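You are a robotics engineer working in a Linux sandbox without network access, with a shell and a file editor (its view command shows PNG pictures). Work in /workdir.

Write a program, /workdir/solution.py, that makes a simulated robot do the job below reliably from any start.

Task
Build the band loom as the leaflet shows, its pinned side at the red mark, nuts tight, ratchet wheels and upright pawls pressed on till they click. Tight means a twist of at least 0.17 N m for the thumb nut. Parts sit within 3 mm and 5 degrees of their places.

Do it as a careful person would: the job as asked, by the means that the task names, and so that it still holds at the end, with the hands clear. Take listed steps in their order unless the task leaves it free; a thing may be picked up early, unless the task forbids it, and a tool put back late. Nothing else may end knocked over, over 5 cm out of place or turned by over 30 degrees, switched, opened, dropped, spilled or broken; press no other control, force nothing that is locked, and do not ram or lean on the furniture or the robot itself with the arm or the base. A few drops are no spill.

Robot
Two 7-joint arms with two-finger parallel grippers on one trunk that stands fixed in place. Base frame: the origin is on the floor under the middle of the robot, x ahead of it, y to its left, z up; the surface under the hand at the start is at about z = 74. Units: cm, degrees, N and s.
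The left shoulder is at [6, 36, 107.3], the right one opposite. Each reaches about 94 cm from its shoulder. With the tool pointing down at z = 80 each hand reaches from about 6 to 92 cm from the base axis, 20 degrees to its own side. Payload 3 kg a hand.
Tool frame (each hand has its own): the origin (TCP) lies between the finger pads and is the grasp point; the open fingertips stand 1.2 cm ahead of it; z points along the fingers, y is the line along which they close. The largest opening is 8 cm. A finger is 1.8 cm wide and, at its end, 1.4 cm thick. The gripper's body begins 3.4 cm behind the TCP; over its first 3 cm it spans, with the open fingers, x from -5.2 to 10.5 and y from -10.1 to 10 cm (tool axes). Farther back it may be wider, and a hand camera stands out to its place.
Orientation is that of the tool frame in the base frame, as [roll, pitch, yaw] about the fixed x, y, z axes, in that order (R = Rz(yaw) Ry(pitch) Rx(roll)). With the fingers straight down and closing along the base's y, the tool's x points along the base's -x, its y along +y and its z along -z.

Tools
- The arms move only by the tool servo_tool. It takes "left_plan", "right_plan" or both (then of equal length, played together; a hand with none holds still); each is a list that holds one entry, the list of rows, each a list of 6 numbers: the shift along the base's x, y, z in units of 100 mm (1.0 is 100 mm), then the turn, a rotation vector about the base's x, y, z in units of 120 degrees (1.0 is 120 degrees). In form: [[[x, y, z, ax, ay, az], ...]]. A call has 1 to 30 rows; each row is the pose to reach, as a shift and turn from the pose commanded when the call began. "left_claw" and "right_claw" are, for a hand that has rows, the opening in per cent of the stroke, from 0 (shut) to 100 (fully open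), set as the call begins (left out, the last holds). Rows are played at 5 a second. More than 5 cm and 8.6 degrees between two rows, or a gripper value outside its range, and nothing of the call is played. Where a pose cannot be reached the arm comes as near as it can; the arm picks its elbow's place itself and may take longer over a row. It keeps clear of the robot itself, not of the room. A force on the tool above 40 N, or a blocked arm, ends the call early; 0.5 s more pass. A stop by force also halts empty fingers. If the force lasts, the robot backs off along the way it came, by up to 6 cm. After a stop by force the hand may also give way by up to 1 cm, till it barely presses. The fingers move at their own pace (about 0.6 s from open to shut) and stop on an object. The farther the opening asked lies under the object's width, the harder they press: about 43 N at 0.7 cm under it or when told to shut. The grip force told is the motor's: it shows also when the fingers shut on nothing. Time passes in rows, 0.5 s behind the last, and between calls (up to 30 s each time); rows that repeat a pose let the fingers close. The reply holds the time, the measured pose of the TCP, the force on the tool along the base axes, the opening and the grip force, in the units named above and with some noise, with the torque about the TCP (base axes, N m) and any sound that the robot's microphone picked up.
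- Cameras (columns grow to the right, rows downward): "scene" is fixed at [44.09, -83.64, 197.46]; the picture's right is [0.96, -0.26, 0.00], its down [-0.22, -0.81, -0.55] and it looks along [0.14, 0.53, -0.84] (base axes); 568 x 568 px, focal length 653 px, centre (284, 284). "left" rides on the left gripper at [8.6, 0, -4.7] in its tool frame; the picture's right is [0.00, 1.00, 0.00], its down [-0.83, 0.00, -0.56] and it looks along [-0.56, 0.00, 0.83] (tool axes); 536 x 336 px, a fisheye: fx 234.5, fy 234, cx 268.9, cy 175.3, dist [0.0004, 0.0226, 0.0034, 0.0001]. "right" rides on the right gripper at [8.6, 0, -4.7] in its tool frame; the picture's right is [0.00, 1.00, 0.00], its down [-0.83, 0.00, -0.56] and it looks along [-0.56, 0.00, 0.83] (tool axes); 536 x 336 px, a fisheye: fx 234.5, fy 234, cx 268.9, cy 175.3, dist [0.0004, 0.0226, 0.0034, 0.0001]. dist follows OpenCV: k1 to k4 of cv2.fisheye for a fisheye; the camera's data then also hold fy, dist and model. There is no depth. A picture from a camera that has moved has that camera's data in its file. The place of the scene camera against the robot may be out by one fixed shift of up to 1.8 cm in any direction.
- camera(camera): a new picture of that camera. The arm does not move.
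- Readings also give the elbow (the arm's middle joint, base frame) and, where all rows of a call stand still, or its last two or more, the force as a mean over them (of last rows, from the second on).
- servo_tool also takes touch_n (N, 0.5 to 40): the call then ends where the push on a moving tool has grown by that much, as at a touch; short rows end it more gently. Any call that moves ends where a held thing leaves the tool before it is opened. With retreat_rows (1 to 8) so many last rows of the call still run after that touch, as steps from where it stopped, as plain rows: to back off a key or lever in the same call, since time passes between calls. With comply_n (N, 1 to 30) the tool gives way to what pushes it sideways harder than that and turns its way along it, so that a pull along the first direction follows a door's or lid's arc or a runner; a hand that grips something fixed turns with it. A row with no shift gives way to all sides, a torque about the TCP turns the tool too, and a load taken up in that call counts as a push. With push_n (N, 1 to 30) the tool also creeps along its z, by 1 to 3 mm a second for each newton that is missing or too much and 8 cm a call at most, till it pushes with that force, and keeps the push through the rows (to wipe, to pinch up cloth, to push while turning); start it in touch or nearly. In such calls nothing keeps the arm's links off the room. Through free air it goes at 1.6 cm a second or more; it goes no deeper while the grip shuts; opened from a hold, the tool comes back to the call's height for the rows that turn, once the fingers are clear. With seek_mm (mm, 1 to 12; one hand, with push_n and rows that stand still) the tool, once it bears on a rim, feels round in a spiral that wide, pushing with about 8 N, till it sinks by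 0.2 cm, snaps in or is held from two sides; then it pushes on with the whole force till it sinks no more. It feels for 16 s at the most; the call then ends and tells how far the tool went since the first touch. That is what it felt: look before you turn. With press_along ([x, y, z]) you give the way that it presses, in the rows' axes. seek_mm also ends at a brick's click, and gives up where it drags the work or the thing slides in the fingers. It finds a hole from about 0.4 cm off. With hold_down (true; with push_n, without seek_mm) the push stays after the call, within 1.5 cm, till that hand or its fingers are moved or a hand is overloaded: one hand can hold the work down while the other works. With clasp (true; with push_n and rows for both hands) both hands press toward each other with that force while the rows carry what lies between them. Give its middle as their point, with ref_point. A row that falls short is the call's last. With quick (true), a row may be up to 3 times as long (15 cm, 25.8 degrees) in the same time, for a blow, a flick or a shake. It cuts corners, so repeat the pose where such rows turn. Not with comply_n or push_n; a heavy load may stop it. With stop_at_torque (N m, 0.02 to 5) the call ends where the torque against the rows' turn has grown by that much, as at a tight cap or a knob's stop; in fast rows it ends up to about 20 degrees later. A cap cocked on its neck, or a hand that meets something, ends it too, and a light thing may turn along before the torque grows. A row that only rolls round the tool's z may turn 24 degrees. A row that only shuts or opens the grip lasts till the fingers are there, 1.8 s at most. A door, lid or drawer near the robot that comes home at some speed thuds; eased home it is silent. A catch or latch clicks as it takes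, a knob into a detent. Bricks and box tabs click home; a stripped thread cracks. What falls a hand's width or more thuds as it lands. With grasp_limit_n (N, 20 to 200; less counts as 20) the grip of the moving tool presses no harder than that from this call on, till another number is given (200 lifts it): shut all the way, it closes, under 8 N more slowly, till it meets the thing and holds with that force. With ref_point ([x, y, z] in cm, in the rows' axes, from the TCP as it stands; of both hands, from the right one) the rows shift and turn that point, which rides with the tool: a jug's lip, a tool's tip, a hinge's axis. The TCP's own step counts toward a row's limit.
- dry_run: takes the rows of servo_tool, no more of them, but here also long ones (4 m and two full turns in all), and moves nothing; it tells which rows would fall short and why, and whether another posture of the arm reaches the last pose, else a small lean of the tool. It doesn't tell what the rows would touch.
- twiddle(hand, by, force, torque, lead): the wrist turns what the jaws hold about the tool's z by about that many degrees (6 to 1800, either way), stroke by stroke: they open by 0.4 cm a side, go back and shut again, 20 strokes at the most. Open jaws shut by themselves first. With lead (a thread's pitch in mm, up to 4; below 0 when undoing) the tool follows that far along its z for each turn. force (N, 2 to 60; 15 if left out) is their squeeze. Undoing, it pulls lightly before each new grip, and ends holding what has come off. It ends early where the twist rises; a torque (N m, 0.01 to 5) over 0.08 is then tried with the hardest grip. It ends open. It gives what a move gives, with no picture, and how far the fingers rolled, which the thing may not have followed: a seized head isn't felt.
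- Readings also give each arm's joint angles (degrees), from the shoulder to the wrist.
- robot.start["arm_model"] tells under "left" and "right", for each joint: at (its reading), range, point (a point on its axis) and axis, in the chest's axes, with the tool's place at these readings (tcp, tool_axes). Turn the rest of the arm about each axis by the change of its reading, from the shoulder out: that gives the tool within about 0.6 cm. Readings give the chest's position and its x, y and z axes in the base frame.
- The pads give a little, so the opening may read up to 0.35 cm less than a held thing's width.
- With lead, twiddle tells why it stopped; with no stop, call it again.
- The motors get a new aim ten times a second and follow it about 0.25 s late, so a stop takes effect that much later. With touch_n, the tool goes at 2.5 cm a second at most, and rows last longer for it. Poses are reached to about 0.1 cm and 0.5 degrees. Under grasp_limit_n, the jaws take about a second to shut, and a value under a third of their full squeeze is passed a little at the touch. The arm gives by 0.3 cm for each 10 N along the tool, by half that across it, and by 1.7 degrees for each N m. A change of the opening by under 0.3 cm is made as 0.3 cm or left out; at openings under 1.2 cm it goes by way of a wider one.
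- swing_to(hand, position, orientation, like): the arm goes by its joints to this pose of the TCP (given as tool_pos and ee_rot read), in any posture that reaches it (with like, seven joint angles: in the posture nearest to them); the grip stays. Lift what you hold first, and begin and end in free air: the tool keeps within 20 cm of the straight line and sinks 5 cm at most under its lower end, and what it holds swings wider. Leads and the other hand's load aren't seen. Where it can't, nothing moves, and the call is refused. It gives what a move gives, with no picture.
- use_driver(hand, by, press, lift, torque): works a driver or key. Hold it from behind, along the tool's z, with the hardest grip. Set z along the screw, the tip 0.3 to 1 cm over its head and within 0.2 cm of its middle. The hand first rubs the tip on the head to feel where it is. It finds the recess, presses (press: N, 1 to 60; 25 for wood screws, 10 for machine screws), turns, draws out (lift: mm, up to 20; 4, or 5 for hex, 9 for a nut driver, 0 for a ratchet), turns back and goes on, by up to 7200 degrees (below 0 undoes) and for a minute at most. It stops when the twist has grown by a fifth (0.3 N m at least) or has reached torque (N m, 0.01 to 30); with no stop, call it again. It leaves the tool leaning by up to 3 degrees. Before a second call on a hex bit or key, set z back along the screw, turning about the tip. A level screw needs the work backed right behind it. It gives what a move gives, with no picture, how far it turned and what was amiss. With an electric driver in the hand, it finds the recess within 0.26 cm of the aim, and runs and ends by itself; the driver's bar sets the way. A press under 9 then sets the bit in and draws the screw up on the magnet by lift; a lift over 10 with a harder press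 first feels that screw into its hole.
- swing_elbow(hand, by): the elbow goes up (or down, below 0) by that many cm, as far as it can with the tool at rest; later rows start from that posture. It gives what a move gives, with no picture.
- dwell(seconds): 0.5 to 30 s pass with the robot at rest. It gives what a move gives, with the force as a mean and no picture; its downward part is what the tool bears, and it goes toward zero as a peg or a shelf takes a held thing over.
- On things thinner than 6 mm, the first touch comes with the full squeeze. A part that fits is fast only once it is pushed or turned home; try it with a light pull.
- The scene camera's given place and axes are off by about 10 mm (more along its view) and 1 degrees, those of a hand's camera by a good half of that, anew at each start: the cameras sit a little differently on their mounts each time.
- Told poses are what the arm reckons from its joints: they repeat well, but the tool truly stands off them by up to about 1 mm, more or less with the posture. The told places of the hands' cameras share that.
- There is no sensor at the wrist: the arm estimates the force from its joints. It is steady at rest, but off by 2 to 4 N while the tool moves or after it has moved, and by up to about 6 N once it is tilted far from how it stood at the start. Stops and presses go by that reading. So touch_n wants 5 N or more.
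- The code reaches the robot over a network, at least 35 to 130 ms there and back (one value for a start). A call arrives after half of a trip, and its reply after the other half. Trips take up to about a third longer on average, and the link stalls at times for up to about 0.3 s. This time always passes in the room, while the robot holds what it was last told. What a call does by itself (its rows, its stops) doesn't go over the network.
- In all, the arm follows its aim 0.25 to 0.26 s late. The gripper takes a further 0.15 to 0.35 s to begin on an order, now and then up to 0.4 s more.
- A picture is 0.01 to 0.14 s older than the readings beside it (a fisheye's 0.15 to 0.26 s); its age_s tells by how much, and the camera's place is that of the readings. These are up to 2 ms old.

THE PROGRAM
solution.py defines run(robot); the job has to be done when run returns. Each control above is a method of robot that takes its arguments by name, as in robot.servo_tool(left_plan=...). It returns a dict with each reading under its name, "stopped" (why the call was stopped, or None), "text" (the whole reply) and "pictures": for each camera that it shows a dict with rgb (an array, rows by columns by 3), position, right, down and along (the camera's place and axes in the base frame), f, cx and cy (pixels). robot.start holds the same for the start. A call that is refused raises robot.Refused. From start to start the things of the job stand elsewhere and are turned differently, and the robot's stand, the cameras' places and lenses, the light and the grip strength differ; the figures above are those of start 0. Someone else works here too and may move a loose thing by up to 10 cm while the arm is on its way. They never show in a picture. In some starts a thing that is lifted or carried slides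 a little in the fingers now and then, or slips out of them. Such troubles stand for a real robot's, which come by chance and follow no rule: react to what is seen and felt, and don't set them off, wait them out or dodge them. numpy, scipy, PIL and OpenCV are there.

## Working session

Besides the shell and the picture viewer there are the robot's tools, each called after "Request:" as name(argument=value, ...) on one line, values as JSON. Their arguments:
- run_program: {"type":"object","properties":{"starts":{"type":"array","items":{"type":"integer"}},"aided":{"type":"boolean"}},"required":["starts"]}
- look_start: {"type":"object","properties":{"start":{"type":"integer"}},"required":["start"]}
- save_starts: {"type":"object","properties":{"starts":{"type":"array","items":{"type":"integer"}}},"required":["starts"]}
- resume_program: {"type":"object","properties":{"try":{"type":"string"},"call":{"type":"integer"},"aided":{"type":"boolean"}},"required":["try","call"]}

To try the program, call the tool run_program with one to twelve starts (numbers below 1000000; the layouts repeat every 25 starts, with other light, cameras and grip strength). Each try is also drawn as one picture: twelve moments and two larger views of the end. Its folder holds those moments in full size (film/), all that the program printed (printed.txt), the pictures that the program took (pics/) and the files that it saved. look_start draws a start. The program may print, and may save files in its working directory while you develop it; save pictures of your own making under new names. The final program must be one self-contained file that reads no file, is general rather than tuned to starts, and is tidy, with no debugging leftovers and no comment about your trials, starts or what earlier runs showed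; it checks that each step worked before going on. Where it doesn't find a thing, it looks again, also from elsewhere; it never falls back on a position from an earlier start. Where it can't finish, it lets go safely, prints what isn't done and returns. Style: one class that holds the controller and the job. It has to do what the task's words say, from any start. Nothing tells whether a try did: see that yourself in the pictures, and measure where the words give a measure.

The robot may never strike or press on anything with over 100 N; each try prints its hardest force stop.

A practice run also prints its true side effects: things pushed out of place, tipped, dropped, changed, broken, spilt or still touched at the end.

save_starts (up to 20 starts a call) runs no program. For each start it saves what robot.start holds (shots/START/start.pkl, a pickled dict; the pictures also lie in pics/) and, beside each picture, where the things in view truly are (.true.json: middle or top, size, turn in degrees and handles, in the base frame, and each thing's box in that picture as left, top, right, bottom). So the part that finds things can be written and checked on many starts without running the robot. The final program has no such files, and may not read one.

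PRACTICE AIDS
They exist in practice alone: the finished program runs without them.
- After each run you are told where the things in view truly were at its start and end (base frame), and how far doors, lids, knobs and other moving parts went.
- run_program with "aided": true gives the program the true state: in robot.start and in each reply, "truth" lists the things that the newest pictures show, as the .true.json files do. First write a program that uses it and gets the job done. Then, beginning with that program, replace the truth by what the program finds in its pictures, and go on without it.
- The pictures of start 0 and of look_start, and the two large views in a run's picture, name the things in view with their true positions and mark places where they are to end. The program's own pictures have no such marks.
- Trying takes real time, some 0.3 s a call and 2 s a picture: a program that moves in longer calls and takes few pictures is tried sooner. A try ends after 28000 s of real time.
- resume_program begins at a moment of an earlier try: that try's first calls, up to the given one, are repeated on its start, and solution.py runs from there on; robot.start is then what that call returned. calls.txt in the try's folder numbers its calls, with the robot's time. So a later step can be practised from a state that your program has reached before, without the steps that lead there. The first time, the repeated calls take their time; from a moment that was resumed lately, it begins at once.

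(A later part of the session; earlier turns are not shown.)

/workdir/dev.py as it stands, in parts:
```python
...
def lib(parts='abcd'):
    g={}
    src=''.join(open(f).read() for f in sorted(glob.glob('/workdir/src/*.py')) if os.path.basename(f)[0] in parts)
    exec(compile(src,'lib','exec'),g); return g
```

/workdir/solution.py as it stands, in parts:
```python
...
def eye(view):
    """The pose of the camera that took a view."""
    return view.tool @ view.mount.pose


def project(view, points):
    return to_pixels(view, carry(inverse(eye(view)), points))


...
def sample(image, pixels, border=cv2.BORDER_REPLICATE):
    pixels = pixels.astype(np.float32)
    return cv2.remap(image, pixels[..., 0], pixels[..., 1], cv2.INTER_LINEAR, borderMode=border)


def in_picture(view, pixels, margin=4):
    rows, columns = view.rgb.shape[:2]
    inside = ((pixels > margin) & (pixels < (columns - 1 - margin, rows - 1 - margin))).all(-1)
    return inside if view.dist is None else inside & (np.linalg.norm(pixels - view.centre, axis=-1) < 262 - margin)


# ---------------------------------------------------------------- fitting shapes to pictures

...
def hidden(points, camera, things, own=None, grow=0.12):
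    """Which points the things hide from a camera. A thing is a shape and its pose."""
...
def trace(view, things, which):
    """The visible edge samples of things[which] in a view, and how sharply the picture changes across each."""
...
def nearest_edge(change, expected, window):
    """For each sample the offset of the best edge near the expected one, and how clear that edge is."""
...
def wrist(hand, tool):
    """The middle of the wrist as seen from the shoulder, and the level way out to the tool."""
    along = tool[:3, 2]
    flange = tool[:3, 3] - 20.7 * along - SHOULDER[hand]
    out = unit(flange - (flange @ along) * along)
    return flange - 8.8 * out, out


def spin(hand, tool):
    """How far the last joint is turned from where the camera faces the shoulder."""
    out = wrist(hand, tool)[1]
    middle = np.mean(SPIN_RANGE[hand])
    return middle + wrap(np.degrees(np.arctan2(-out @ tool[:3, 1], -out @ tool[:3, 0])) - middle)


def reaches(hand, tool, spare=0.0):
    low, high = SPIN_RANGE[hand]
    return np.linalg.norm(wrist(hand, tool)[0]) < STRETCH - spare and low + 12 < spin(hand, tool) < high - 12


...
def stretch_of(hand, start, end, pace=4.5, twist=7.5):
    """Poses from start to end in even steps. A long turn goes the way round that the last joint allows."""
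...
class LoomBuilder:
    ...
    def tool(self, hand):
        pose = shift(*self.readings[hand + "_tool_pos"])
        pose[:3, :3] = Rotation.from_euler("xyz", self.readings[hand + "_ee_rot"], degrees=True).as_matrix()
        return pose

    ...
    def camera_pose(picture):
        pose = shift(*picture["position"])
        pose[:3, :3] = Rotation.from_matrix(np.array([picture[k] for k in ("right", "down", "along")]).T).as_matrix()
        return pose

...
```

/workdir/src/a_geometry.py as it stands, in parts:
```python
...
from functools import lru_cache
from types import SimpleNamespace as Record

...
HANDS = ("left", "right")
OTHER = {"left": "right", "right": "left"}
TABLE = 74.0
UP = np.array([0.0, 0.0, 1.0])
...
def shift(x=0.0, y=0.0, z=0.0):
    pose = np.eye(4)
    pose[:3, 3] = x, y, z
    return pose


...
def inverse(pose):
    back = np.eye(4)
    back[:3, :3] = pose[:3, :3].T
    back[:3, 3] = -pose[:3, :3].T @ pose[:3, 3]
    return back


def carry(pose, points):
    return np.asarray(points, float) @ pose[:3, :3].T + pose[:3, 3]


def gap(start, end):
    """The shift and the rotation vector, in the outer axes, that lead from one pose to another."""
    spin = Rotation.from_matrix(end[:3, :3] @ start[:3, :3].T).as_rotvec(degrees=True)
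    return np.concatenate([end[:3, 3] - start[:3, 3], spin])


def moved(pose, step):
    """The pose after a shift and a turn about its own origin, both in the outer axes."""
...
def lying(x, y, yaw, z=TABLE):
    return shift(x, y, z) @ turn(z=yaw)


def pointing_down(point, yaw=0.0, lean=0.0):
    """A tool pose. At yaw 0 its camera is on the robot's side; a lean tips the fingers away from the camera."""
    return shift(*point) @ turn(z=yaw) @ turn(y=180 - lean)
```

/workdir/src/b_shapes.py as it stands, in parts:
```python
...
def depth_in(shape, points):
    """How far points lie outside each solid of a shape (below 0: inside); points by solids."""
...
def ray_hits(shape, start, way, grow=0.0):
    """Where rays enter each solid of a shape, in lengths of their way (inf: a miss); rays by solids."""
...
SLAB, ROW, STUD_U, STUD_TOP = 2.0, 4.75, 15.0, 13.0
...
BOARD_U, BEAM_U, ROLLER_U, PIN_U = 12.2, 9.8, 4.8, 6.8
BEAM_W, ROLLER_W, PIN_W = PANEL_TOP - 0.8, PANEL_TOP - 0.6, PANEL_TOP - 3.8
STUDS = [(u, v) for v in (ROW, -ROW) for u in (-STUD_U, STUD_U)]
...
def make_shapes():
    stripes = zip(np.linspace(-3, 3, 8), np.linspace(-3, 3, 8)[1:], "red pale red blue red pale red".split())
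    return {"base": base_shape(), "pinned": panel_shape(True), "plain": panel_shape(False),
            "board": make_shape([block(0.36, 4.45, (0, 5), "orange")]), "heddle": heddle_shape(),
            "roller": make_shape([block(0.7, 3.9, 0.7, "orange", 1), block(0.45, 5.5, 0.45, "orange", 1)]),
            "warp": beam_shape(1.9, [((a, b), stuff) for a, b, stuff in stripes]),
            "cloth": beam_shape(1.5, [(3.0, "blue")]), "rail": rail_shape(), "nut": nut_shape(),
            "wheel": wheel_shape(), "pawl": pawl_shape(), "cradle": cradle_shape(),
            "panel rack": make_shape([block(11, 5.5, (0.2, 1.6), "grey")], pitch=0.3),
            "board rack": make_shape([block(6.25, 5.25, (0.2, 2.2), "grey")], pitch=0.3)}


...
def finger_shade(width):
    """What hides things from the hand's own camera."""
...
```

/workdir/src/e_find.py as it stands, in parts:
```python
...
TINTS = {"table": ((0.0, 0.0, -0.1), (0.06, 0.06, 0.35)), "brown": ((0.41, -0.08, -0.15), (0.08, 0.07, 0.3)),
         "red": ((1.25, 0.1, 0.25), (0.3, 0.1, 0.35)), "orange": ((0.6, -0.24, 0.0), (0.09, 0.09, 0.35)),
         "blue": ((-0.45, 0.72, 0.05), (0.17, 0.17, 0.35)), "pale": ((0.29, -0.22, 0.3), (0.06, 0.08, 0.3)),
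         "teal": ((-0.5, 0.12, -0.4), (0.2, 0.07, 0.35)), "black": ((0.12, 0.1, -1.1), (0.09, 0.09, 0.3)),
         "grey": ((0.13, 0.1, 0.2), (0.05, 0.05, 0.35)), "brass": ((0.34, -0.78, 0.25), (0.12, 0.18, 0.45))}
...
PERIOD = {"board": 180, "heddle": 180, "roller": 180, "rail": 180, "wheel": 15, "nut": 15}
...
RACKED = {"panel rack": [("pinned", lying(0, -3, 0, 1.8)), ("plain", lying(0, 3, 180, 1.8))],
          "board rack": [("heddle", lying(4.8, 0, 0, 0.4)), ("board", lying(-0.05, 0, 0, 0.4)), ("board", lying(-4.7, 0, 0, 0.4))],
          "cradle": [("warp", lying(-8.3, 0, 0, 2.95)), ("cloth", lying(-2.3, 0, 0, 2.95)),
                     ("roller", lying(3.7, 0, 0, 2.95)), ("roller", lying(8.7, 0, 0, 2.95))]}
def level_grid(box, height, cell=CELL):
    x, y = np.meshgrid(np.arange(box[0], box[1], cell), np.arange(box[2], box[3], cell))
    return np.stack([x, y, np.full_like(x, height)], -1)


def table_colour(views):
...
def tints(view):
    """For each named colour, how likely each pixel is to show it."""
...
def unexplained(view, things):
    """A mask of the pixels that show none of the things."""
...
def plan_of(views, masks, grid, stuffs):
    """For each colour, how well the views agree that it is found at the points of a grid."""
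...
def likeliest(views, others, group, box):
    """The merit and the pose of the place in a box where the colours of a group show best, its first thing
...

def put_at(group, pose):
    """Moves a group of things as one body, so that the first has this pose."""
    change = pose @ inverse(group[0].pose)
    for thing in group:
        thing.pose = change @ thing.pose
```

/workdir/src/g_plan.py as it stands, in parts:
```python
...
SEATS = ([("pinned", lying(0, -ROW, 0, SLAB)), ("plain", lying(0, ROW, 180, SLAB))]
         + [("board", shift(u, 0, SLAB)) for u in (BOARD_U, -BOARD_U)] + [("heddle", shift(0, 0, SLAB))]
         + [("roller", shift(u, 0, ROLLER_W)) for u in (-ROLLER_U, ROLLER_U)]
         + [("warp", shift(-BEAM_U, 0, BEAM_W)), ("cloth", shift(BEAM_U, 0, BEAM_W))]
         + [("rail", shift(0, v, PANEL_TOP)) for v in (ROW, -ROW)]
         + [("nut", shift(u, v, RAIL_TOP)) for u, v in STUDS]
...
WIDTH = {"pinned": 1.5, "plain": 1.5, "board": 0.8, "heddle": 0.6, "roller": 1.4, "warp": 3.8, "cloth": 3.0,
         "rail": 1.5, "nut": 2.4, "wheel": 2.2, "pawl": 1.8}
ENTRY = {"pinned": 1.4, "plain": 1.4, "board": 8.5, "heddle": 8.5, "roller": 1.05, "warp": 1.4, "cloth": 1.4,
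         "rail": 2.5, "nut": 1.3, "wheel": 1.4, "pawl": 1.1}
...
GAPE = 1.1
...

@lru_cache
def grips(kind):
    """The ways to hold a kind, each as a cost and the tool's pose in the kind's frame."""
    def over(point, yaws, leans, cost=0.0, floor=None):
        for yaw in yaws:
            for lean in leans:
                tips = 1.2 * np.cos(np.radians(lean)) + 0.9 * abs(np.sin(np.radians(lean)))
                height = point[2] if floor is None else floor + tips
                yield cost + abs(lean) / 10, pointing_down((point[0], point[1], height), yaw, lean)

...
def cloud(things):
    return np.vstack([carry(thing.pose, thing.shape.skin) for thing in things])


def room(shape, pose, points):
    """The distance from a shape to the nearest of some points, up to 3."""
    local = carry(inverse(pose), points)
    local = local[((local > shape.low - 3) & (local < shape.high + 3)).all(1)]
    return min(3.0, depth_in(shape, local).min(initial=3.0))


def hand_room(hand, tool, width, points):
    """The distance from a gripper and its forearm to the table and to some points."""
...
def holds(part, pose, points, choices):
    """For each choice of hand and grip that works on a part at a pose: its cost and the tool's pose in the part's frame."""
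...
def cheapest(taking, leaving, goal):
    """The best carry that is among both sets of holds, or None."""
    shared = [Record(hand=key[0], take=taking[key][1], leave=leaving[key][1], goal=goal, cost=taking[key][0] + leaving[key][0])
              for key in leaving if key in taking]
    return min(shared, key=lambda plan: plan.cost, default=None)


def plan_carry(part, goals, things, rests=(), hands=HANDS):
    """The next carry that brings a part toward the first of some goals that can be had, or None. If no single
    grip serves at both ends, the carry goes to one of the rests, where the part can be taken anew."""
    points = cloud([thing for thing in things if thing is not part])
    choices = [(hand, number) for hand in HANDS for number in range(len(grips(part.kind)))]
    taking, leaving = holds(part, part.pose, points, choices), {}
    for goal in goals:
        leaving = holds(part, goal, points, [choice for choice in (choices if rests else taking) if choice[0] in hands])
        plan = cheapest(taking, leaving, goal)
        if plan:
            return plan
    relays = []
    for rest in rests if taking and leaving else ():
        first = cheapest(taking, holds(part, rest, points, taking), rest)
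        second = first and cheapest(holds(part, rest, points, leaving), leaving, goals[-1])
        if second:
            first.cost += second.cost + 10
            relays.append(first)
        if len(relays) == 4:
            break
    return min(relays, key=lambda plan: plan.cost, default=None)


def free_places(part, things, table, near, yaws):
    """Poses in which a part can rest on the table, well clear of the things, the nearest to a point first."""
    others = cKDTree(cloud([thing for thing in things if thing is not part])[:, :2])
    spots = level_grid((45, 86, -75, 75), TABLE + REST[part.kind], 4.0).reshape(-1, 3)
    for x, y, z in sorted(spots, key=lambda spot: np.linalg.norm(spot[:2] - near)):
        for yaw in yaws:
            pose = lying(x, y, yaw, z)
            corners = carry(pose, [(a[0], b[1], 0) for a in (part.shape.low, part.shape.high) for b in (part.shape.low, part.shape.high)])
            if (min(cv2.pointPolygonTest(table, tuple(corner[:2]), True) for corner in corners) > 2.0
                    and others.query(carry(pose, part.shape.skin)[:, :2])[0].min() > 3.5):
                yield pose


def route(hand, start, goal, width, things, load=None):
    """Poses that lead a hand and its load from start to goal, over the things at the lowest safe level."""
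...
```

```bash
cd /workdir && python3 - <<'E'
s=open('src/e_find.py').read()
s=s.replace('''def put_at(group, pose):''','''def colour_share(views, things, thing):
    """How much of what the views should show of a thing has the thing's colours, and how many samples tell."""
    shape, found = thing.shape, []
    middle = shape.middle[depth_in(shape, shape.skin).argmin(1)]
    inner = shape.skin + np.clip(middle - shape.skin, -0.2, 0.2)
    for view in views:
        camera, points = eye(view)[:3, 3], carry(thing.pose, inner)
        pixels = project(view, points)
        keep = in_picture(view, pixels) & ~hidden(points, camera, view.shades + [t for t in things if t is not thing])
        start = carry(inverse(thing.pose), camera)
        stuffs = shape.stuff[ray_hits(shape, start, inner - start).argmin(1)]
        for stuff in set(stuffs[keep]) & set(TINTS):
            found += list(sample(tints(view)[stuff], pixels[None, keep & (stuffs == stuff)])[0])
    return float(np.sum(found) / max(len(found), 1)), len(found)


def pins_seen(views, things, panel):
    """How much brass shows where a panel would have its pins."""
    points = carry(panel.pose, [(u, v, PIN_W - SLAB) for u in (-PIN_U, PIN_U) for v in (-1.2, -1.45, -1.7)])
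    others = [thing for thing in things if thing is not panel] + [Record(shape=SHAPES["plain"], pose=panel.pose)]
    found = []
    for view in views:
        pixels = project(view, points)
        keep = in_picture(view, pixels) & ~hidden(points, eye(view)[:3, 3], others + view.shades, grow=0.05)
        found += list(sample(tints(view)["brass"], pixels[None])[0][keep])
    return np.sum(found) / max(len(found), 1)


def table_outline(views, things):
    """The polygon round the bare table top."""
    grid = level_grid((40, 100, -95, 95), TABLE, 0.5)
    bare = plan_of(views, [unexplained(view, things) for view in views], grid, ["table"])["table"] > 0.5
    bare = cv2.morphologyEx(bare.astype(np.uint8), cv2.MORPH_OPEN, np.ones((5, 5), np.uint8))
    _, labels, sizes, _ = cv2.connectedComponentsWithStats(bare)
    return cv2.convexHull(grid[labels == 1 + sizes[1:, cv2.CC_STAT_AREA].argmax()][:, :2].astype(np.float32))


def new_thing(kind, pose, rack=None):
    """A thing of the job. Its rack is what it stands in and moves with; the base is the rack of seated parts."""
    return Record(kind=kind, shape=SHAPES[kind], pose=pose, rack=rack)


def put_at(group, pose):''')
open('src/e_find.py','w').write(s)
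s=open('src/b_shapes.py').read()
s=s.replace('''

@lru_cache
def hand_shape''','''

SHAPES = make_shapes()


@lru_cache
def hand_shape''')
open('src/b_shapes.py','w').write(s)
s=open('src/g_plan.py').read()
s=s.replace('''    for rest in rests if taking and leaving else ():''','''    for rest in islice(rests, 250) if taking and leaving else ():''')
s=s.replace('''        first = cheapest(taking, holds(part, rest, points, taking), rest)
        second = first and cheapest(holds(part, rest, points, leaving), leaving, goals[-1])
        if second:
''','''        second = cheapest(holds(part, rest, points, sorted(leaving, key=lambda key: leaving[key][0])[:3]), leaving, goals[-1])
        first = second and cheapest(taking, holds(part, rest, points, taking), rest)
        if first:
''')
s=s.replace('''        if len(relays) == 4:''','''        if len(relays) == 3:''')
s=s.replace('''def free_places(part, things, table, near, yaws):''','''def free_places(part, things, table, near):''')
s=s.replace('''        for yaw in yaws:
            pose = lying''','''        for yaw in range(0, PERIOD.get(part.kind, 360), 90):
            pose = lying''')
s=s.replace('''shared = [Record(hand=key[0],''','''shared = [Record(hand=key[0],''')
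s+='''

def footprint_room(base, pose, points):
    return room(base.shape, pose, points * (1, 1, 0) + (0, 0, TABLE + 1))


def slide_of(start, end):
    """Poses in which the base slides over the table from start to end."""
    step = gap(start, end)
    count = int(max(1, np.ceil(np.linalg.norm(step[:3]) + abs(step[5]) / 4)))
    return [moved(start, step * share) for share in np.arange(count + 1) / count]


def plan_slide(path, things):
    """For each hand a hold on a stud that serves along a path of the base, or None."""
    points, found = cloud(things), {hand: [] for hand in HANDS}
    for hand in HANDS:
        for u, v in STUDS:
            for lean in (0, 15, 30):
                for yaw in range(0, 360, 30):
                    hold = pointing_down((u, v, STUD_TOP - 2.0), yaw, lean)
                    tools = [pose @ hold for pose in path[::-4] + path[:1]]
                    spins = [spin(hand, tool) for tool in tools]
                    if (all(reaches(hand, tool, 0.5) for tool in tools) and np.ptp(spins) < 200
                            and min(hand_room(hand, tool, 2.5, points) for tool in tools) > 1):
                        strain = max(np.linalg.norm(wrist(hand, tool)[0]) for tool in tools)
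                        found[hand].append((lean + strain + np.abs(spins).max() / 20, u, hold))
    pairs = [(left[0] + right[0], {"left": left[2], "right": right[2]})
             for left in found["left"] for right in found["right"] if left[1] != right[1]]
    return min(pairs, key=lambda pair: pair[0], default=(0, None))[1]
'''
open('src/g_plan.py','w').write(s)
s=open('src/a_geometry.py').read()
s=s.replace("from types import","from itertools import islice\nfrom types import")
open('src/a_geometry.py','w').write(s)
E
cat > src/h_builder.py <<'E'

# ---------------------------------------------------------------- the job

# Pairs of lookouts for the two hands: x, y, yaw and lean.
LOOKOUTS = (((57, 50, 0, 0), (57, -22, 0, 0)), ((57, 14, 0, 0), (57, -60, 0, 0)),
            ((72, 8, -180, -18), (74, -52, 180, -18)), ((74, 44, -180, -18), (72, -18, 180, -18)))
PARKING = {"left": pointing_down((42, 48, 104)), "right": pointing_down((42, -48, 104))}
WHOLE_TABLE = (48, 99, -76, 70)
# How far off a thing that stands on the table may be, and how far to search for it.
FLAT, ROUGH = (1, 1, 0.05, 0.1, 0.1, 3), (0.4, 0.4, 0.01, 0.01, 0.01, 2)
HOVER = 4.5


class LoomBuilder:
    """Finds the parts, slides the base to the table's edge and seats the parts in the leaflet's order."""

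    def __init__(self, robot):
        self.robot, self.readings = robot, robot.start
        self.aim = {hand: self.tool(hand) for hand in HANDS}
        self.told = {hand: inverse(self.tool(hand)) @ self.camera_pose(robot.start["pictures"][hand]) for hand in HANDS}
        self.mount = {hand: Record(pose=self.told[hand]) for hand in HANDS}
        self.load = dict.fromkeys(HANDS)
        self.things, self.base, self.table = [], None, None

    # ------------------------------------------------------------ arms and cameras

    def tool(self, hand):
        pose = shift(*self.readings[hand + "_tool_pos"])
        pose[:3, :3] = Rotation.from_euler("xyz", self.readings[hand + "_ee_rot"], degrees=True).as_matrix()
        return pose

    def width(self, hand):
        return self.readings[hand + "_width"]

    @staticmethod
    def camera_pose(picture):
        pose = shift(*picture["position"])
        pose[:3, :3] = Rotation.from_matrix(np.array([picture[k] for k in ("right", "down", "along")]).T).as_matrix()
        return pose

    def note(self, readings):
        """Takes in a reply: held parts go with their hands."""
        self.readings = readings
        for hand, load in self.load.items():
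            if load:
                load.part.pose = self.tool(hand) @ load.held

    def play(self, paths, rest=0, **options):
        """Leads hands through poses, and tells whether they came to the end unhindered."""
        count = max(map(len, paths.values())) + rest
        paths = {hand: path + path[-1:] * (count - len(path)) for hand, path in paths.items()}
        done = 0
        while done < count:
            rows = {hand: np.array([gap(self.aim[hand], pose) for pose in path[done:done + 30]]) for hand, path in paths.items()}
            wide = np.flatnonzero(np.max([np.linalg.norm(r[:, 3:], axis=1) for r in rows.values()], axis=0) > 165)
            size = wide[0] if len(wide) else min(30, count - done)
            plans = {hand + "_plan": [(r[:size] / (10, 10, 10, 120, 120, 120)).tolist()] for hand, r in rows.items()}
            self.note(self.robot.servo_tool(**plans, **options))
            done += size
            for hand, path in paths.items():
                self.aim[hand] = self.tool(hand) if self.readings["stopped"] else path[done - 1]
            if self.readings["stopped"]:
                return False
        return True

    def go(self, hand, goal, pace=3.0, rest=0, **options):
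        return self.play({hand: stretch_of(hand, self.aim[hand], goal, pace)}, rest, **options)

    def set_fingers(self, width, *hands):
        self.play({hand: [self.aim[hand]] for hand in hands}, **{hand + "_claw": 12.5 * width for hand in hands})

    def travel(self, hand, goal, width=None):
        """Takes a hand over the things to a pose."""
        load = self.load[hand] and self.load[hand].part
        path = route(hand, self.aim[hand], goal, width or self.width(hand), self.things, load)
        options = {} if width is None else {hand + "_claw": 12.5 * width}
        if not self.play({hand: path}, rest=2, **options):
            raise RuntimeError("the %s hand was stopped on its way: %s" % (hand, self.readings["stopped"]))

    def park(self, hand):
        if np.linalg.norm(gap(self.aim[hand], PARKING[hand])) > 5:
            self.travel(hand, PARKING[hand])

    def line_up(self, hand, goal, way):
        """Brings the held part exactly to a pose. It always arrives along the same way, since the joints stick a little."""
        load, aim = self.load[hand], goal
        for _ in range(4):
            tool = aim @ inverse(load.held)
            self.play({hand: stretch_of(hand, self.aim[hand], moved(tool, -0.8 * way), 2.0) + [moved(tool, -0.4 * way), tool]}, rest=2)
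            miss = gap(load.part.pose, goal)
            miss[:3] -= way * (miss[:3] @ way)
            if np.linalg.norm(miss[:3]) + np.radians(np.linalg.norm(miss[3:])) * load.part.shape.high.max() / 2 < 0.035:
                break
            aim = moved(aim, 0.8 * miss)

    def look(self, hand):
        picture = self.robot.camera(camera=hand)["pictures"][hand]
        shades = [Record(shape=finger_shade(round(self.width(hand), 1)), pose=self.tool(hand)),
                  Record(shape=hand_shape(round(self.width(OTHER[hand]), 1)), pose=self.tool(OTHER[hand]))]
        return Record(rgb=picture["rgb"], image=picture["rgb"].astype(np.float32), dist=np.array(picture["dist"]),
                      focus=np.array([picture["f"], picture["fy"]]), centre=np.array([picture["cx"], picture["cy"]]),
                      tool=self.camera_pose(picture) @ inverse(self.told[hand]), mount=self.mount[hand], shades=shades)

    # ------------------------------------------------------------ knowing where things are

    def group(self, thing):
        """The things that move together with one, the carrier first."""
        carrier = thing.rack or thing
        return [carrier] + [other for other in self.things if other.rack is carrier]

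    def look_round(self):
        views = []
        for spots in LOOKOUTS:
            goals = {hand: pointing_down((x, y, 105), yaw, lean) for hand, (x, y, yaw, lean) in zip(HANDS, spots)}
            self.play({hand: stretch_of(hand, self.aim[hand], goals[hand]) for hand in HANDS}, rest=2)
            views += [self.look(hand) for hand in HANDS]
        return views

    def find(self, views, kind):
        """Adds the likeliest new thing of a kind, with what stands in it, and gives that group."""
        first = new_thing(kind, lying(0, 0, 0))
        group = [first] + [new_thing(inside, first.pose @ offset, first) for inside, offset in RACKED.get(kind, ())]
        put_at(group, likeliest(views, self.things, group, WHOLE_TABLE)[1])
        self.things += group
        return group

    def survey(self):
        """Finds the table and all things on it, and how the hands' cameras truly sit."""
        views, mounts = self.look_round(), list(self.mount.values())
        for mount in mounts:
            mount.table = table_colour([view for view in views if view.mount is mount])
        large = [self.find(views, kind) for kind in ("base", "panel rack", "board rack", "cradle")]
        for mount in mounts:
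            fit([view for view in views if view.mount is mount], self.things, large[:1], FLAT, (0.3, 0.3, 0.01, 0.01, 0.01, 0.7), [mount])
        for group in large[1:]:
            fit(views, self.things, [group], FLAT, ROUGH)
        fit(views, self.things, large, FLAT, None, mounts)
        for kind in ["rail", "wheel", "pawl"] * 2 + ["nut"] * 4:
            fit(views, self.things, [self.find(views, kind)], FLAT, ROUGH)
        fit(views, self.things, [[thing] for thing in self.things], FLAT, None, mounts)
        pinned, plain = large[1][1:]
        if pins_seen(views, self.things, plain) > pins_seen(views, self.things, pinned):
            pinned.pose, plain.pose = plain.pose, pinned.pose
        self.base, self.table = large[0][0], table_outline(views, self.things)

    def refit(self, views, thing):
        """Corrects the place of a standing thing, and tells whether it is about where it was thought to be."""
        group, before = self.group(thing), (thing.rack or thing).pose
        found = fit(views, self.things, [group], FLAT, ROUGH)[0]
        if found.share > 0.5 and colour_share(views, self.things, thing)[0] > 0.3:
            return True
        put_at(group, before)
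        return False

    def refit_load(self, hand, views):
        """Corrects where the held part sits in the fingers."""
        load = self.load[hand]
        frame = Record(shape=finger_shade(0.0), pose=self.tool(hand))
        found = fit(views, self.things, [[frame, load.part]], (0.2, 0.05, 0.1, 0.1, 0.5, 0.2), (0.15, 0.03, 0.1, 0.01, 0.7, 0.1))[0]
        load.held = inverse(self.tool(hand)) @ load.part.pose
        return found

    # ------------------------------------------------------------ taking and leaving

    def pick(self, part, plan):
        """Takes a part and lifts it out of what it stands in. Tells whether that worked."""
        hand, width = plan.hand, WIDTH[part.kind]
        self.park(OTHER[hand])
        self.travel(hand, part.pose @ plan.take @ shift(z=-HOVER), width + GAPE)
        if not self.refit([self.look(hand)], part):
            raise RuntimeError("the %s is not where it was" % part.kind)
        tool = part.pose @ plan.take
        self.go(hand, tool @ shift(z=-HOVER + 0.5))
        if self.go(hand, tool, 0.5, touch_n=9):
            self.set_fingers(0, hand)
            if -0.45 < self.width(hand) - width < 0.25:
                part.rack, self.load[hand] = None, Record(part=part, held=inverse(plan.leave))
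                self.go(hand, moved(self.aim[hand], 2.5 * UP), 0.8)
                return True
            self.set_fingers(width + GAPE, hand)
        self.go(hand, tool @ shift(z=-HOVER))
        return False

    def let_go(self, hand):
        """Opens the fingers a little and draws them off the part."""
        self.load[hand] = None
        self.set_fingers(self.width(hand) + GAPE + 0.1, hand)
        self.go(hand, self.aim[hand] @ shift(z=-HOVER), 1.5, rest=2)

    def set_down(self, hand, goal):
        """Stands the held part on the table."""
        load = self.load[hand]
        self.travel(hand, moved(goal, 1.5 * UP) @ inverse(load.held))
        self.refit_load(hand, [self.look(hand)])
        self.go(hand, moved(goal, 0.5 * UP) @ inverse(load.held))
        self.go(hand, moved(goal, -0.1 * UP) @ inverse(load.held), 0.2, touch_n=6)
        self.let_go(hand)
        load.part.pose = goal

    def fetch(self, parts, goals, hands=HANDS):
        """Takes one of some parts in a grip that serves at one of some goals, by way of a rest on the table
        if need be. Gives the plan of that carry."""
        for _ in range(6):
            near = np.array([self.base.pose[0, 3] + 8, self.base.pose[1, 3] / 2])
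            plans = [(plan_carry(part, goals, self.things, free_places(part, self.things, self.table, near), hands), part) for part in parts]
            plan, part = min(plans, key=lambda pair: pair[0].cost if pair[0] else np.inf)
            if plan is None:
                break
            if self.pick(part, plan):
                if any(plan.goal is goal for goal in goals):
                    return plan
                self.set_down(plan.hand, plan.goal)
        raise RuntimeError("no %s could be taken" % parts[0].kind)

    # ------------------------------------------------------------ the building site

    def slide_base(self, path):
        """Draws the base along a path, with each hand on a stud."""
        others = [thing for thing in self.things if thing is not self.base]
        grips_ = plan_slide(path, others)
        for hand in HANDS:
            self.travel(hand, self.base.pose @ grips_[hand] @ shift(z=-HOVER), 2.5)
        if not self.refit([self.look(hand) for hand in HANDS], self.base):
            raise RuntimeError("the base is not where it was")
        self.play({hand: stretch_of(hand, self.aim[hand], self.base.pose @ grips_[hand], 0.8) for hand in HANDS}, touch_n=9)
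        self.set_fingers(0, *HANDS)
        path = slide_of(self.base.pose, path[-1])
        self.play({hand: [pose @ grips_[hand] for pose in path] for hand in HANDS}, rest=1)
        self.base.pose = path[-1]
        self.set_fingers(2.5, *HANDS)
        self.play({hand: stretch_of(hand, self.aim[hand], self.aim[hand] @ shift(z=-HOVER), 1.5) for hand in HANDS}, rest=2)
        self.refit([self.look(hand) for hand in HANDS], self.base)

    def prepare_site(self):
        """Brings the base to the table's edge, red mark to the front, where both hands can work all round it."""
        y = self.base.pose[1, 3]
        edge = max(min(x for x in np.arange(40, 70, 0.25) if cv2.pointPolygonTest(self.table, (x, y + side), False) >= 0)
                   for side in (-16, 16))
        path = slide_of(self.base.pose, lying(edge + 7.3, y, -90))
        for thing in [thing for thing in self.things if thing.kind in WIDTH and thing.rack is None]:
            if min(footprint_room(self.base, pose, cloud([thing])) for pose in path) < 2.5:
                ghosts = [new_thing("base", pose) for pose in path[::4]]
                places = free_places(thing, self.things + ghosts, self.table, (68, 70) if thing.kind == "rail" else thing.pose[:2, 3])
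                plan = self.fetch([thing], list(islice(places, 10)))
                self.set_down(plan.hand, plan.goal)
        self.slide_base(path)

    # ------------------------------------------------------------ seating parts

    def insert(self, hand, seat):
        """Lowers the held part into its seat. Tells whether it went home."""
        load = self.load[hand]
        entry = ENTRY[load.part.kind]
        self.travel(hand, self.base.pose @ seat @ shift(z=entry + 1.0) @ inverse(load.held))
        for _ in range(3):
            views = [self.look(hand)]
            self.refit_load(hand, views)
            fit(views, self.things, [self.group(self.base)], (0.3, 0.3, 0.1, 0.1, 0.1, 1), (0.15, 0.15, 0.03, 0.01, 0.01, 0.3))
            goal = self.base.pose @ seat
            self.line_up(hand, goal @ shift(z=entry + 0.4), -UP)
            start = self.aim[hand]
            self.go(hand, moved(start, -UP * (entry + 0.55)), 0.25, touch_n=7)
            if (inverse(goal) @ load.part.pose)[2, 3] < 0.25:
                return True
            self.go(hand, moved(start, 0.6 * UP), 1.0, rest=2)
        return False

    def assemble(self, kind, seat):
        loose = [thing for thing in self.things if thing.kind == kind and thing.rack is not self.base]
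        plan = self.fetch(loose, [self.base.pose @ seat])
        part = self.load[plan.hand].part
        if not self.insert(plan.hand, seat):
            raise RuntimeError("the %s did not go in" % kind)
        self.let_go(plan.hand)
        part.rack, part.pose = self.base, self.base.pose @ seat

    def build(self):
        self.survey()
        self.prepare_site()
        for kind, seat in SEATS:
            self.assemble(kind, seat)


def run(robot):
    LoomBuilder(robot).build()
E
cat > dev_tail.py <<'E'


# ======== development harness
import pickle, time, os, traceback
DEV = Record(calls=0, t0=time.process_time(), n=0)
CONFIG = __CONFIG__


class Counting:
    def __init__(self, robot):
        self._r, self.start, self.Refused = robot, robot.start, robot.Refused

    def __getattr__(self, name):
        def call(**k):
            DEV.calls += 1
            r = getattr(self._r, name)(**k)
            opts = {a: b for a, b in k.items() if not a.endswith('_plan')}
            if name != 'camera' and (CONFIG.get('verbose') or r.get('stopped') or name != 'servo_tool' or 'sound' in r.get('text', '').lower() and 0):
                hs = [h for h in HANDS if h + '_plan' in k or k.get('hand') == h]
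                print('   #%d %s %s stop=%s %s' % (DEV.calls, name, opts, r.get('stopped'), ' '.join(
                    '%s p%s F%s w%.2f' % (h[0], r.get(h + '_tool_pos'), r.get(h + '_force'), r.get(h + '_width', 0)) for h in hs)))
            if name != 'camera':
                extra = [l for l in r.get('text', '').split('\n') if l.strip() and not l.strip().startswith(('left', 'right', 't:', 'chest'))]
                if extra and (CONFIG.get('text') or name != 'servo_tool' or any(w in ' '.join(extra).lower() for w in ('sound', 'click', 'thud', 'short', 'crack'))):
                    print('   #%d TEXT %s' % (DEV.calls, ' | '.join(extra)[:500]))
            return r
        return call


def rnd(a, n=2):
    return np.round(np.asarray(a, float), n).tolist()


def draw(view, things, which, name):
    im = cv2.resize(np.ascontiguousarray(view.rgb[:, :, ::-1]), None, fx=2, fy=2, interpolation=cv2.INTER_CUBIC)
    for w in which:
        t = trace(view, things, w, w.pose)
        if t is not None:
            f, c = nearest_edge(t.change, np.zeros(len(t.weight)), 2.0)
            for p, ff, cc in zip(t.pixels, f, c):
                cv2.circle(im, tuple(np.rint(((p + .5) * 2 - .5) * 16).astype(int)), 10, (0, 255, 0) if abs(ff) < .8 and cc > .3 else (255, 0, 255), -1, cv2.LINE_AA, 4)
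    cv2.imwrite(name, im)


_fit, _colour_share = fit, colour_share


def fit(views, things, groups, spread, rough=None, mounts=()):
    before = [g[0].pose.copy() for g in groups]
    if len(views) < 5 and CONFIG.get('save'):
        for v in views:
            v.__dict__.pop('tints', None)
        pickle.dump((views, things, groups, spread, rough), open('fit_%03d_%d.pkl' % (DEV.calls, DEV.n), 'wb'))
    out = _fit(views, things, groups, spread, rough, mounts)
    if len(views) < 5:
        for g, b, o in zip(groups, before, out):
            print('   #%d fit%d %s share %.2f n%.0f step %s' % (DEV.calls, DEV.n, getattr(g[0], 'kind', None) or 'held ' + g[-1].kind, o.share, o.support, rnd(gap(np.eye(4), inverse(b) @ g[0].pose))))
        if CONFIG.get('save'):
            for i, v in enumerate(views):
                draw(v, things, [t for g in groups for t in g], 'fit_%03d_%d_%d.jpg' % (DEV.calls, DEV.n, i))
        DEV.n += 1
    return out


def colour_share(views, things, thing):
    out = _colour_share(views, things, thing)
    print('   #%d colour %s %.2f n%d' % (DEV.calls, thing.kind, *out))
    return out


class Dev(LoomBuilder):
    def save(self, tag):
        state = {k: v for k, v in self.__dict__.items() if k != 'robot'}
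        state['readings'] = {k: v for k, v in self.readings.items() if k != 'pictures'}
        pickle.dump((state, DEV.calls), open('ck_%s.pkl' % tag, 'wb'))
        print('== %s: call %d t=%.0f cpu=%.0f' % (tag, DEV.calls, self.readings['t'], time.process_time() - DEV.t0))
        if CONFIG.get('until') == tag:
            raise SystemExit

    def survey(self):
        if not self.things:
            super().survey()

    def prepare_site(self):
        if not hasattr(self, 'sited'):
            self.save('site')
            super().prepare_site()
            self.sited = 0

    def assemble(self, kind, seat):
        k = [i for i, (_, s) in enumerate(SEATS) if s is seat][0]
        if k >= self.sited:
            self.save('%02d' % k)
            print('   seat', kind)
            super().assemble(kind, seat)
            self.sited = k + 1

    def pick(self, part, plan):
        t = part.pose @ plan.take
        print('   pick %s %s at %s z%s cost %.1f -> %s' % (part.kind, plan.hand, rnd(t[:3, 3], 1), rnd(t[:3, 2]), plan.cost, rnd(plan.goal[:3, 3], 1)))
        return super().pick(part, plan)

    def line_up(self, hand, goal, way):
        n = DEV.calls
        super().line_up(hand, goal, way)
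        print('   #%d lined up in %d: miss %s' % (DEV.calls, DEV.calls - n, rnd(gap(self.load[hand].part.pose, goal), 3)))


def run(robot):
    robot = Counting(robot)
    if CONFIG.get('from'):
        b = Dev.__new__(Dev)
        state, DEV.calls = pickle.load(open('/workdir/runs/' + CONFIG['from'], 'rb'))
        b.__dict__.update(state)
        b.robot = robot
        for t in b.things:
            t.shape = SHAPES[t.kind]
    else:
        b = Dev(robot)
    try:
        if CONFIG.get('script'):
            exec(open('/workdir/' + CONFIG['script']).read(), globals() | {'b': b})
        else:
            b.build()
        b.save('end')
    except SystemExit:
        pass
    except Exception:
        traceback.print_exc(limit=-4, file=__import__('sys').stdout)
        b.save('fail')
E
cat > mk.py <<'E'
import glob,sys
src=''.join(open(f).read() for f in sorted(glob.glob('/workdir/src/*.py')))
if len(sys.argv)>1 and sys.argv[1]=='final': pass
else:
    cfg=dict(a.split('=') if '=' in a else (a,1) for a in sys.argv[1:])
    src+=open('/workdir/dev_tail.py').read().replace('__CONFIG__',repr(cfg))
compile(src,'solution.py','exec')
open('/workdir/solution.py','w').write(src)
E
python3 mk.py save verbose until=02 && echo ok
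```

```text
ok
```

Request:
run_program(starts=[0])

```text
start 0: the program ran to its end; ended at 196 s after 93 calls; force stops 0; side effects: none; picture: runs/009_start0/film.png
truly, at the start (base frame, cm): loom base middle [72.5, -10.0, 80.5], turned -90.0 degrees; pinned side panel middle [72.3, 11.2, 79.3], turned -1.0 degrees; plain side panel middle [72.4, 17.8, 79.3], turned 179.0 degrees; end board middle [77.9, 38.6, 76.9], turned -91.0 degrees; end board middle [77.8, 33.9, 76.9], turned -91.0 degrees; rigid heddle middle [77.7, 28.9, 82.2], turned -91.0 degrees; warp beam middle [70.6, -32.0, 76.9], turned -98.0 degrees; guide roller middle [69.6, -44.0, 76.9], turned -98.0 degrees; top rail middle [54.9, -3.0, 74.6], turned -89.0 degrees; cloth beam middle [69.8, -38.0, 76.9], turned -98.0 degrees; guide roller middle [68.9, -49.0, 76.9], turned -98.0 degrees; top rail middle [61.4, -9.1, 74.6], turned -86.0 degrees; ratchet wheel middle [86.9, -21.6, 75.1], turned -8.0 degrees; pawl middle [56.0, 25.8, 74.6], turned 6.0 degrees; ratchet wheel middle [88.0, -45.1, 75.1], turned -48.0 degrees; pawl middle [67.1, 33.0, 74.6], turned -54.0 degrees
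truly, at the end (base frame, cm): loom base middle [59.7, -10.0, 80.5], turned -90.0 degrees; pinned side panel middle [54.5, -9.9, 79.5], turned -90.0 degrees; plain side panel middle [64.5, -10.0, 79.5], turned 90.0 degrees; end board middle [77.9, 38.6, 76.9], turned -91.0 degrees; end board middle [77.8, 33.9, 76.9], turned -91.0 degrees; rigid heddle middle [77.7, 28.9, 82.2], turned -91.0 degrees; warp beam middle [70.6, -32.0, 76.9], turned -98.0 degrees; guide roller middle [69.6, -44.0, 76.9], turned -98.0 degrees; top rail middle [72.8, 53.0, 74.6], turned 0.0 degrees; cloth beam middle [69.8, -38.0, 76.9], turned -98.0 degrees; guide roller middle [68.9, -49.0, 76.9], turned -98.0 degrees; top rail middle [72.8, 60.9, 74.6], turned 0.0 degrees; ratchet wheel middle [86.9, -21.6, 75.1], turned -8.0 degrees; pawl middle [56.0, 25.8, 74.6], turned 6.0 degrees; ratchet wheel middle [88.0, -45.1, 75.1], turned -48.0 degrees; pawl middle [67.1, 33.0, 74.6], turned -54.0 degrees
 F[1.1, 0.2, 1.7] w2.51
   #71 servo_tool {'left_claw': 0.0} stop=None l p[72.37, 11.85, 83.17] F[-0.9, 0.5, 2.3] w1.50
   #72 servo_tool {} stop=None l p[72.36, 11.85, 85.58] F[1.6, -0.5, -1.9] w1.50
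   #73 servo_tool {} stop=None l p[55.06, -9.92, 85.72] F[-0.2, -1.2, 0.6] w1.50
   #74 fit11 held pinned share 0.92 n127 step [0.03, 0.08, -0.01, -0.0, -0.01, 0.05]
   #74 fit12 base share 0.92 n158 step [0.01, -0.0, -0.01, -0.0, -0.01, -0.63]
   #75 servo_tool {} stop=None l p[54.99, -9.94, 85.12] F[0.3, -0.4, 1.3] w1.50
   #75 lined up in 1: miss [0.005, -0.006, 0.017, -0.053, -0.023, 0.076]
   #76 servo_tool {'touch_n': 7} stop=None l p[54.99, -9.95, 83.37] F[-0.9, 1.3, 5.4] w1.50
   #77 servo_tool {'left_claw': 33.75} stop=None l p[54.99, -9.94, 83.38] F[0.1, 0.6, 2.7] w2.71
   #78 servo_tool {} stop=None l p[54.99, -9.86, 87.7] F[1.4, -1.4, 0.6] w2.71
== 01: call 78 t=166 cpu=36
   seat plain
   pick plain left at [72.5, 17.8, 83.2] z[0.0, -0.0, -1.0] cost 1.2 -> [64.6, -10.0, 76.0]
   #79 servo_tool {'left_claw': 32.5} stop=None l p[72.46, 17.87, 87.62] F[0.6, 1.9, 1.0] w2.71
   #80 fit13 panel rack share 0.98 n360 step [-0.02, -0.02, -0.01, -0.02, 0.05, -0.09]
   #80 colour plain 0.84 n1261
   #81 servo_tool {} stop=None l p[72.44, 17.77, 87.14] F[1.1, 1.8, 1.0] w2.71
   #82 servo_tool {'touch_n': 9} stop=None l p[72.49, 17.86, 83.14] F[0.7, 0.5, 0.4] w2.71
   #83 servo_tool {'left_claw': 0.0} stop=None l p[72.48, 17.87, 83.13] F[0.5, 0.3, 2.0] w1.50
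   #84 servo_tool {} stop=None l p[72.42, 17.88, 85.66] F[0.3, 0.9, -1.6] w1.50
   #85 servo_tool {} stop=None l p[64.55, -9.99, 85.72] F[0.9, -0.1, 0.1] w1.50
   #86 fit14 held plain share 0.98 n123 step [-0.01, 0.06, -0.02, 0.02, -0.15, -0.05]
   #86 fit15 base share 0.95 n329 step [0.03, -0.08, -0.1, 0.02, -0.01, 0.52]
   #87 servo_tool {} stop=None l p[64.41, -9.98, 84.98] F[0.8, -0.7, -0.8] w1.50
   #88 servo_tool {} stop=None l p[64.43, -9.94, 85.01] F[0.4, -0.2, -0.9] w1.50
   #89 servo_tool {} stop=None l p[64.43, -10.03, 84.97] F[0.2, -1.2, -0.1] w1.50
   #90 servo_tool {} stop=None l p[64.43, -10.0, 84.98] F[0.1, -1.2, -0.6] w1.50
   #90 lined up in 4: miss [0.008, 0.014, 0.039, 0.082, -0.065, 0.404]
   #91 servo_tool {'touch_n': 7} stop=None l p[64.47, -10.02, 83.33] F[0.9, 0.0, 4.5] w1.50
   #92 servo_tool {'left_claw': 33.75} stop=None l p[64.48, -10.02, 83.34] F[-0.6, 0.2, 1.5] w2.71
   #93 servo_tool {} stop=None l p[64.43, -9.97, 87.51] F[-0.3, -0.9, 0.3] w2.71
== 02: call 93 t=196 cpu=38
```

```bash
cd /workdir && head -c 7500 runs/009_start0/printed.txt | grep -v "servo_tool {} stop=None" | cut -c1-170
```

```text
   #13 fit0 base share 0.92 n944 step [0.05, -0.7, 0.02, -0.02, -0.01, 0.05]
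   #13 fit1 base share 0.94 n1360 step [-0.04, 0.09, -0.02, 0.01, -0.02, -0.09]
== site: call 13 t=16 cpu=21
   pick rail left at [61.4, -9.1, 75.5] z[0.0, 0.0, -1.0] cost 1.4 -> [73.0, 61.0, 74.0]
   #16 servo_tool {'left_claw': 32.5} stop=None l p[61.38, -9.09, 80.03] F[1.8, -0.3, 1.5] w2.55
   #17 fit2 rail share 1.00 n186 step [-0.17, 0.02, -0.05, 0.0, 0.01, -0.06]
   #17 colour rail 0.84 n247
   #19 servo_tool {'touch_n': 9} stop=None l p[61.4, -9.3, 75.45] F[1.3, 0.5, 0.5] w2.55
   #20 servo_tool {'left_claw': 0.0} stop=None l p[61.4, -9.3, 75.45] F[1.4, 0.7, 0.5] w1.43
   #24 fit3 held rail share 0.98 n92 step [-0.08, 0.05, -0.09, -0.01, -0.02, -0.03]
   #26 servo_tool {'touch_n': 6} stop=None l p[72.95, 60.94, 75.45] F[0.2, -1.1, 4.4] w1.43
   #27 servo_tool {'left_claw': 32.87500000000001} stop=None l p[72.89, 60.94, 75.28] F[0.5, -0.8, 1.3] w2.62
   pick rail left at [55.0, -3.0, 75.5] z[-0.0, -0.0, -1.0] cost 1.4 -> [73.0, 53.0, 74.0]
   #29 servo_tool {'left_claw': 32.5} stop=None l p[54.92, -3.02, 80.06] F[0.5, -0.2, 0.8] w2.62
   #30 fit4 rail share 1.00 n184 step [-0.12, 0.01, -0.06, -0.0, 0.02, -0.05]
   #30 colour rail 0.87 n244
   #32 servo_tool {'touch_n': 9} stop=None l p[54.97, -3.17, 75.51] F[-0.3, -0.2, 0.1] w2.62
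   #33 servo_tool {'left_claw': 0.0} stop=None l p[54.95, -3.18, 75.44] F[0.1, -0.1, 0.3] w1.43
   #37 fit5 held rail share 0.92 n88 step [-0.04, 0.04, -0.08, 0.0, 0.31, -0.03]
   #39 servo_tool {'touch_n': 6} stop=None l p[72.95, 53.04, 75.44] F[-0.2, 0.5, 3.2] w1.43
   #40 servo_tool {'left_claw': 32.87500000000001} stop=None l p[72.96, 53.04, 75.34] F[0.3, 0.3, 0.9] w2.62
   pick nut right at [54.9, -29.9, 75.4] z[0.0, 0.0, -1.0] cost 1.5 -> [57.0, -43.0, 74.0]
   #43 servo_tool {'right_claw': 43.75} stop=None r p[54.93, -29.82, 79.98] F[1.7, 0.8, 1.1] w3.48
   #44 fit6 nut share 0.67 n50 step [-0.02, 0.12, -0.02, -0.01, -0.0, 2.45]
   #44 colour nut 0.91 n92
   #46 servo_tool {'touch_n': 9} stop=None r p[54.98, -29.71, 75.41] F[2.7, -0.6, 0.4] w3.48
   #47 servo_tool {'right_claw': 0.0} stop=None r p[54.98, -29.71, 75.41] F[2.7, -0.6, 0.4] w2.35
   #50 fit7 held nut share 0.70 n53 step [-0.27, 0.09, 0.05, 0.01, 0.34, -0.05]
   #52 servo_tool {'touch_n': 6} stop=None r p[56.74, -43.21, 75.42] F[1.7, -0.6, 0.5] w2.35
   #53 servo_tool {'right_claw': 44.375} stop=None r p[56.73, -43.2, 75.43] F[1.8, -0.6, 0.8] w3.56
   #55 servo_tool {'left_claw': 31.25} stop=None l p[67.72, 5.01, 89.48] F[1.2, 1.2, -0.6] w2.62
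   #56 servo_tool {'right_claw': 31.25} stop=None r p[67.83, -25.01, 89.5] F[2.6, -0.7, 2.0] w2.46
   #58 fit8 base share 0.88 n1042 step [-0.01, 0.02, 0.04, -0.03, 0.08, 0.04]
   #58 colour base 0.75 n4726
   #59 servo_tool {'touch_n': 9} stop=None l p[67.76, 5.01, 85.09] F[-0.1, -0.1, 1.9] w2.62 r p[67.85, -25.03, 85.01] F[2.5, 0.5, 0.9] w2.46
   #60 servo_tool {'left_claw': 0.0, 'right_claw': 0.0} stop=None l p[67.75, 5.02, 85.09] F[-0.3, 0.0, 2.5] w0.59 r p[67.85, -25.01, 85.02] F[1.8, 1.0, 0.9] w0.59
   #62 servo_tool {'left_claw': 31.25, 'right_claw': 31.25} stop=None l p[55.01, 5.04, 84.96] F[1.7, 0.4, 1.8] w2.51 r p[55.07, -24.97, 85.03] F[1.6, -0.6, 1.1] w2.51
   #65 fit9 base share 0.86 n1012 step [-0.04, 0.01, 0.05, -0.07, -0.05, -0.04]
   #65 colour base 0.79 n4737
== 00: call 65 t=139 cpu=33
   seat pinned
   pick pinned left at [72.3, 11.8, 83.1] z[0.0, -0.0, -1.0] cost 1.1 -> [55.1, -10.0, 76.1]
   #67 servo_tool {'left_claw': 32.5} stop=None l p[72.26, 11.8, 87.59] F[-0.8, -0.1, 0.8] w2.51
   #68 fit10 panel rack share 0.95 n579 step [0.06, 0.04, 0.03, -0.05, -0.01, -0.0]
   #68 colour pinned 0.84 n1351
   #70 servo_tool {'touch_n': 9} stop=None l p[72.37, 11.85, 83.17] F[1.1, 0.2, 1.7] w2.51
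   #71 servo_tool {'left_claw': 0.0} stop=None l p[72.37, 11.85, 83.17] F[-0.9, 0.5, 2.3] w1.50
   #74 fit11 held pinned share 0.92 n127 step [0.03, 0.08, -0.01, -0.0, -0.01, 0.05]
   #74 fit12 base share 0.92 n158 step [0.01, -0.0, -0.01, -0.0, -0.01, -0.63]
   #75 lined up in 1: miss [0.005, -0.006, 0.017, -0.053, -0.023, 0.076]
   #76 servo_tool {'touch_n': 7} stop=None l p[54.99, -9.95, 83.37] F[-0.9, 1.3, 5.4] w1.50
   #77 servo_tool {'left_claw': 33.75} stop=None l p[54.99, -9.94, 83.38] F[0.1, 0.6, 2.7] w2.71
== 01: call 78 t=166 cpu=36
   seat plain
   pick plain left at [72.5, 17.8, 83.2] z[0.0, -0.0, -1.0] cost 1.2 -> [64.6, -10.0, 76.0]
   #79 servo_tool {'left_claw': 32.5} stop=None l p[72.46, 1
```

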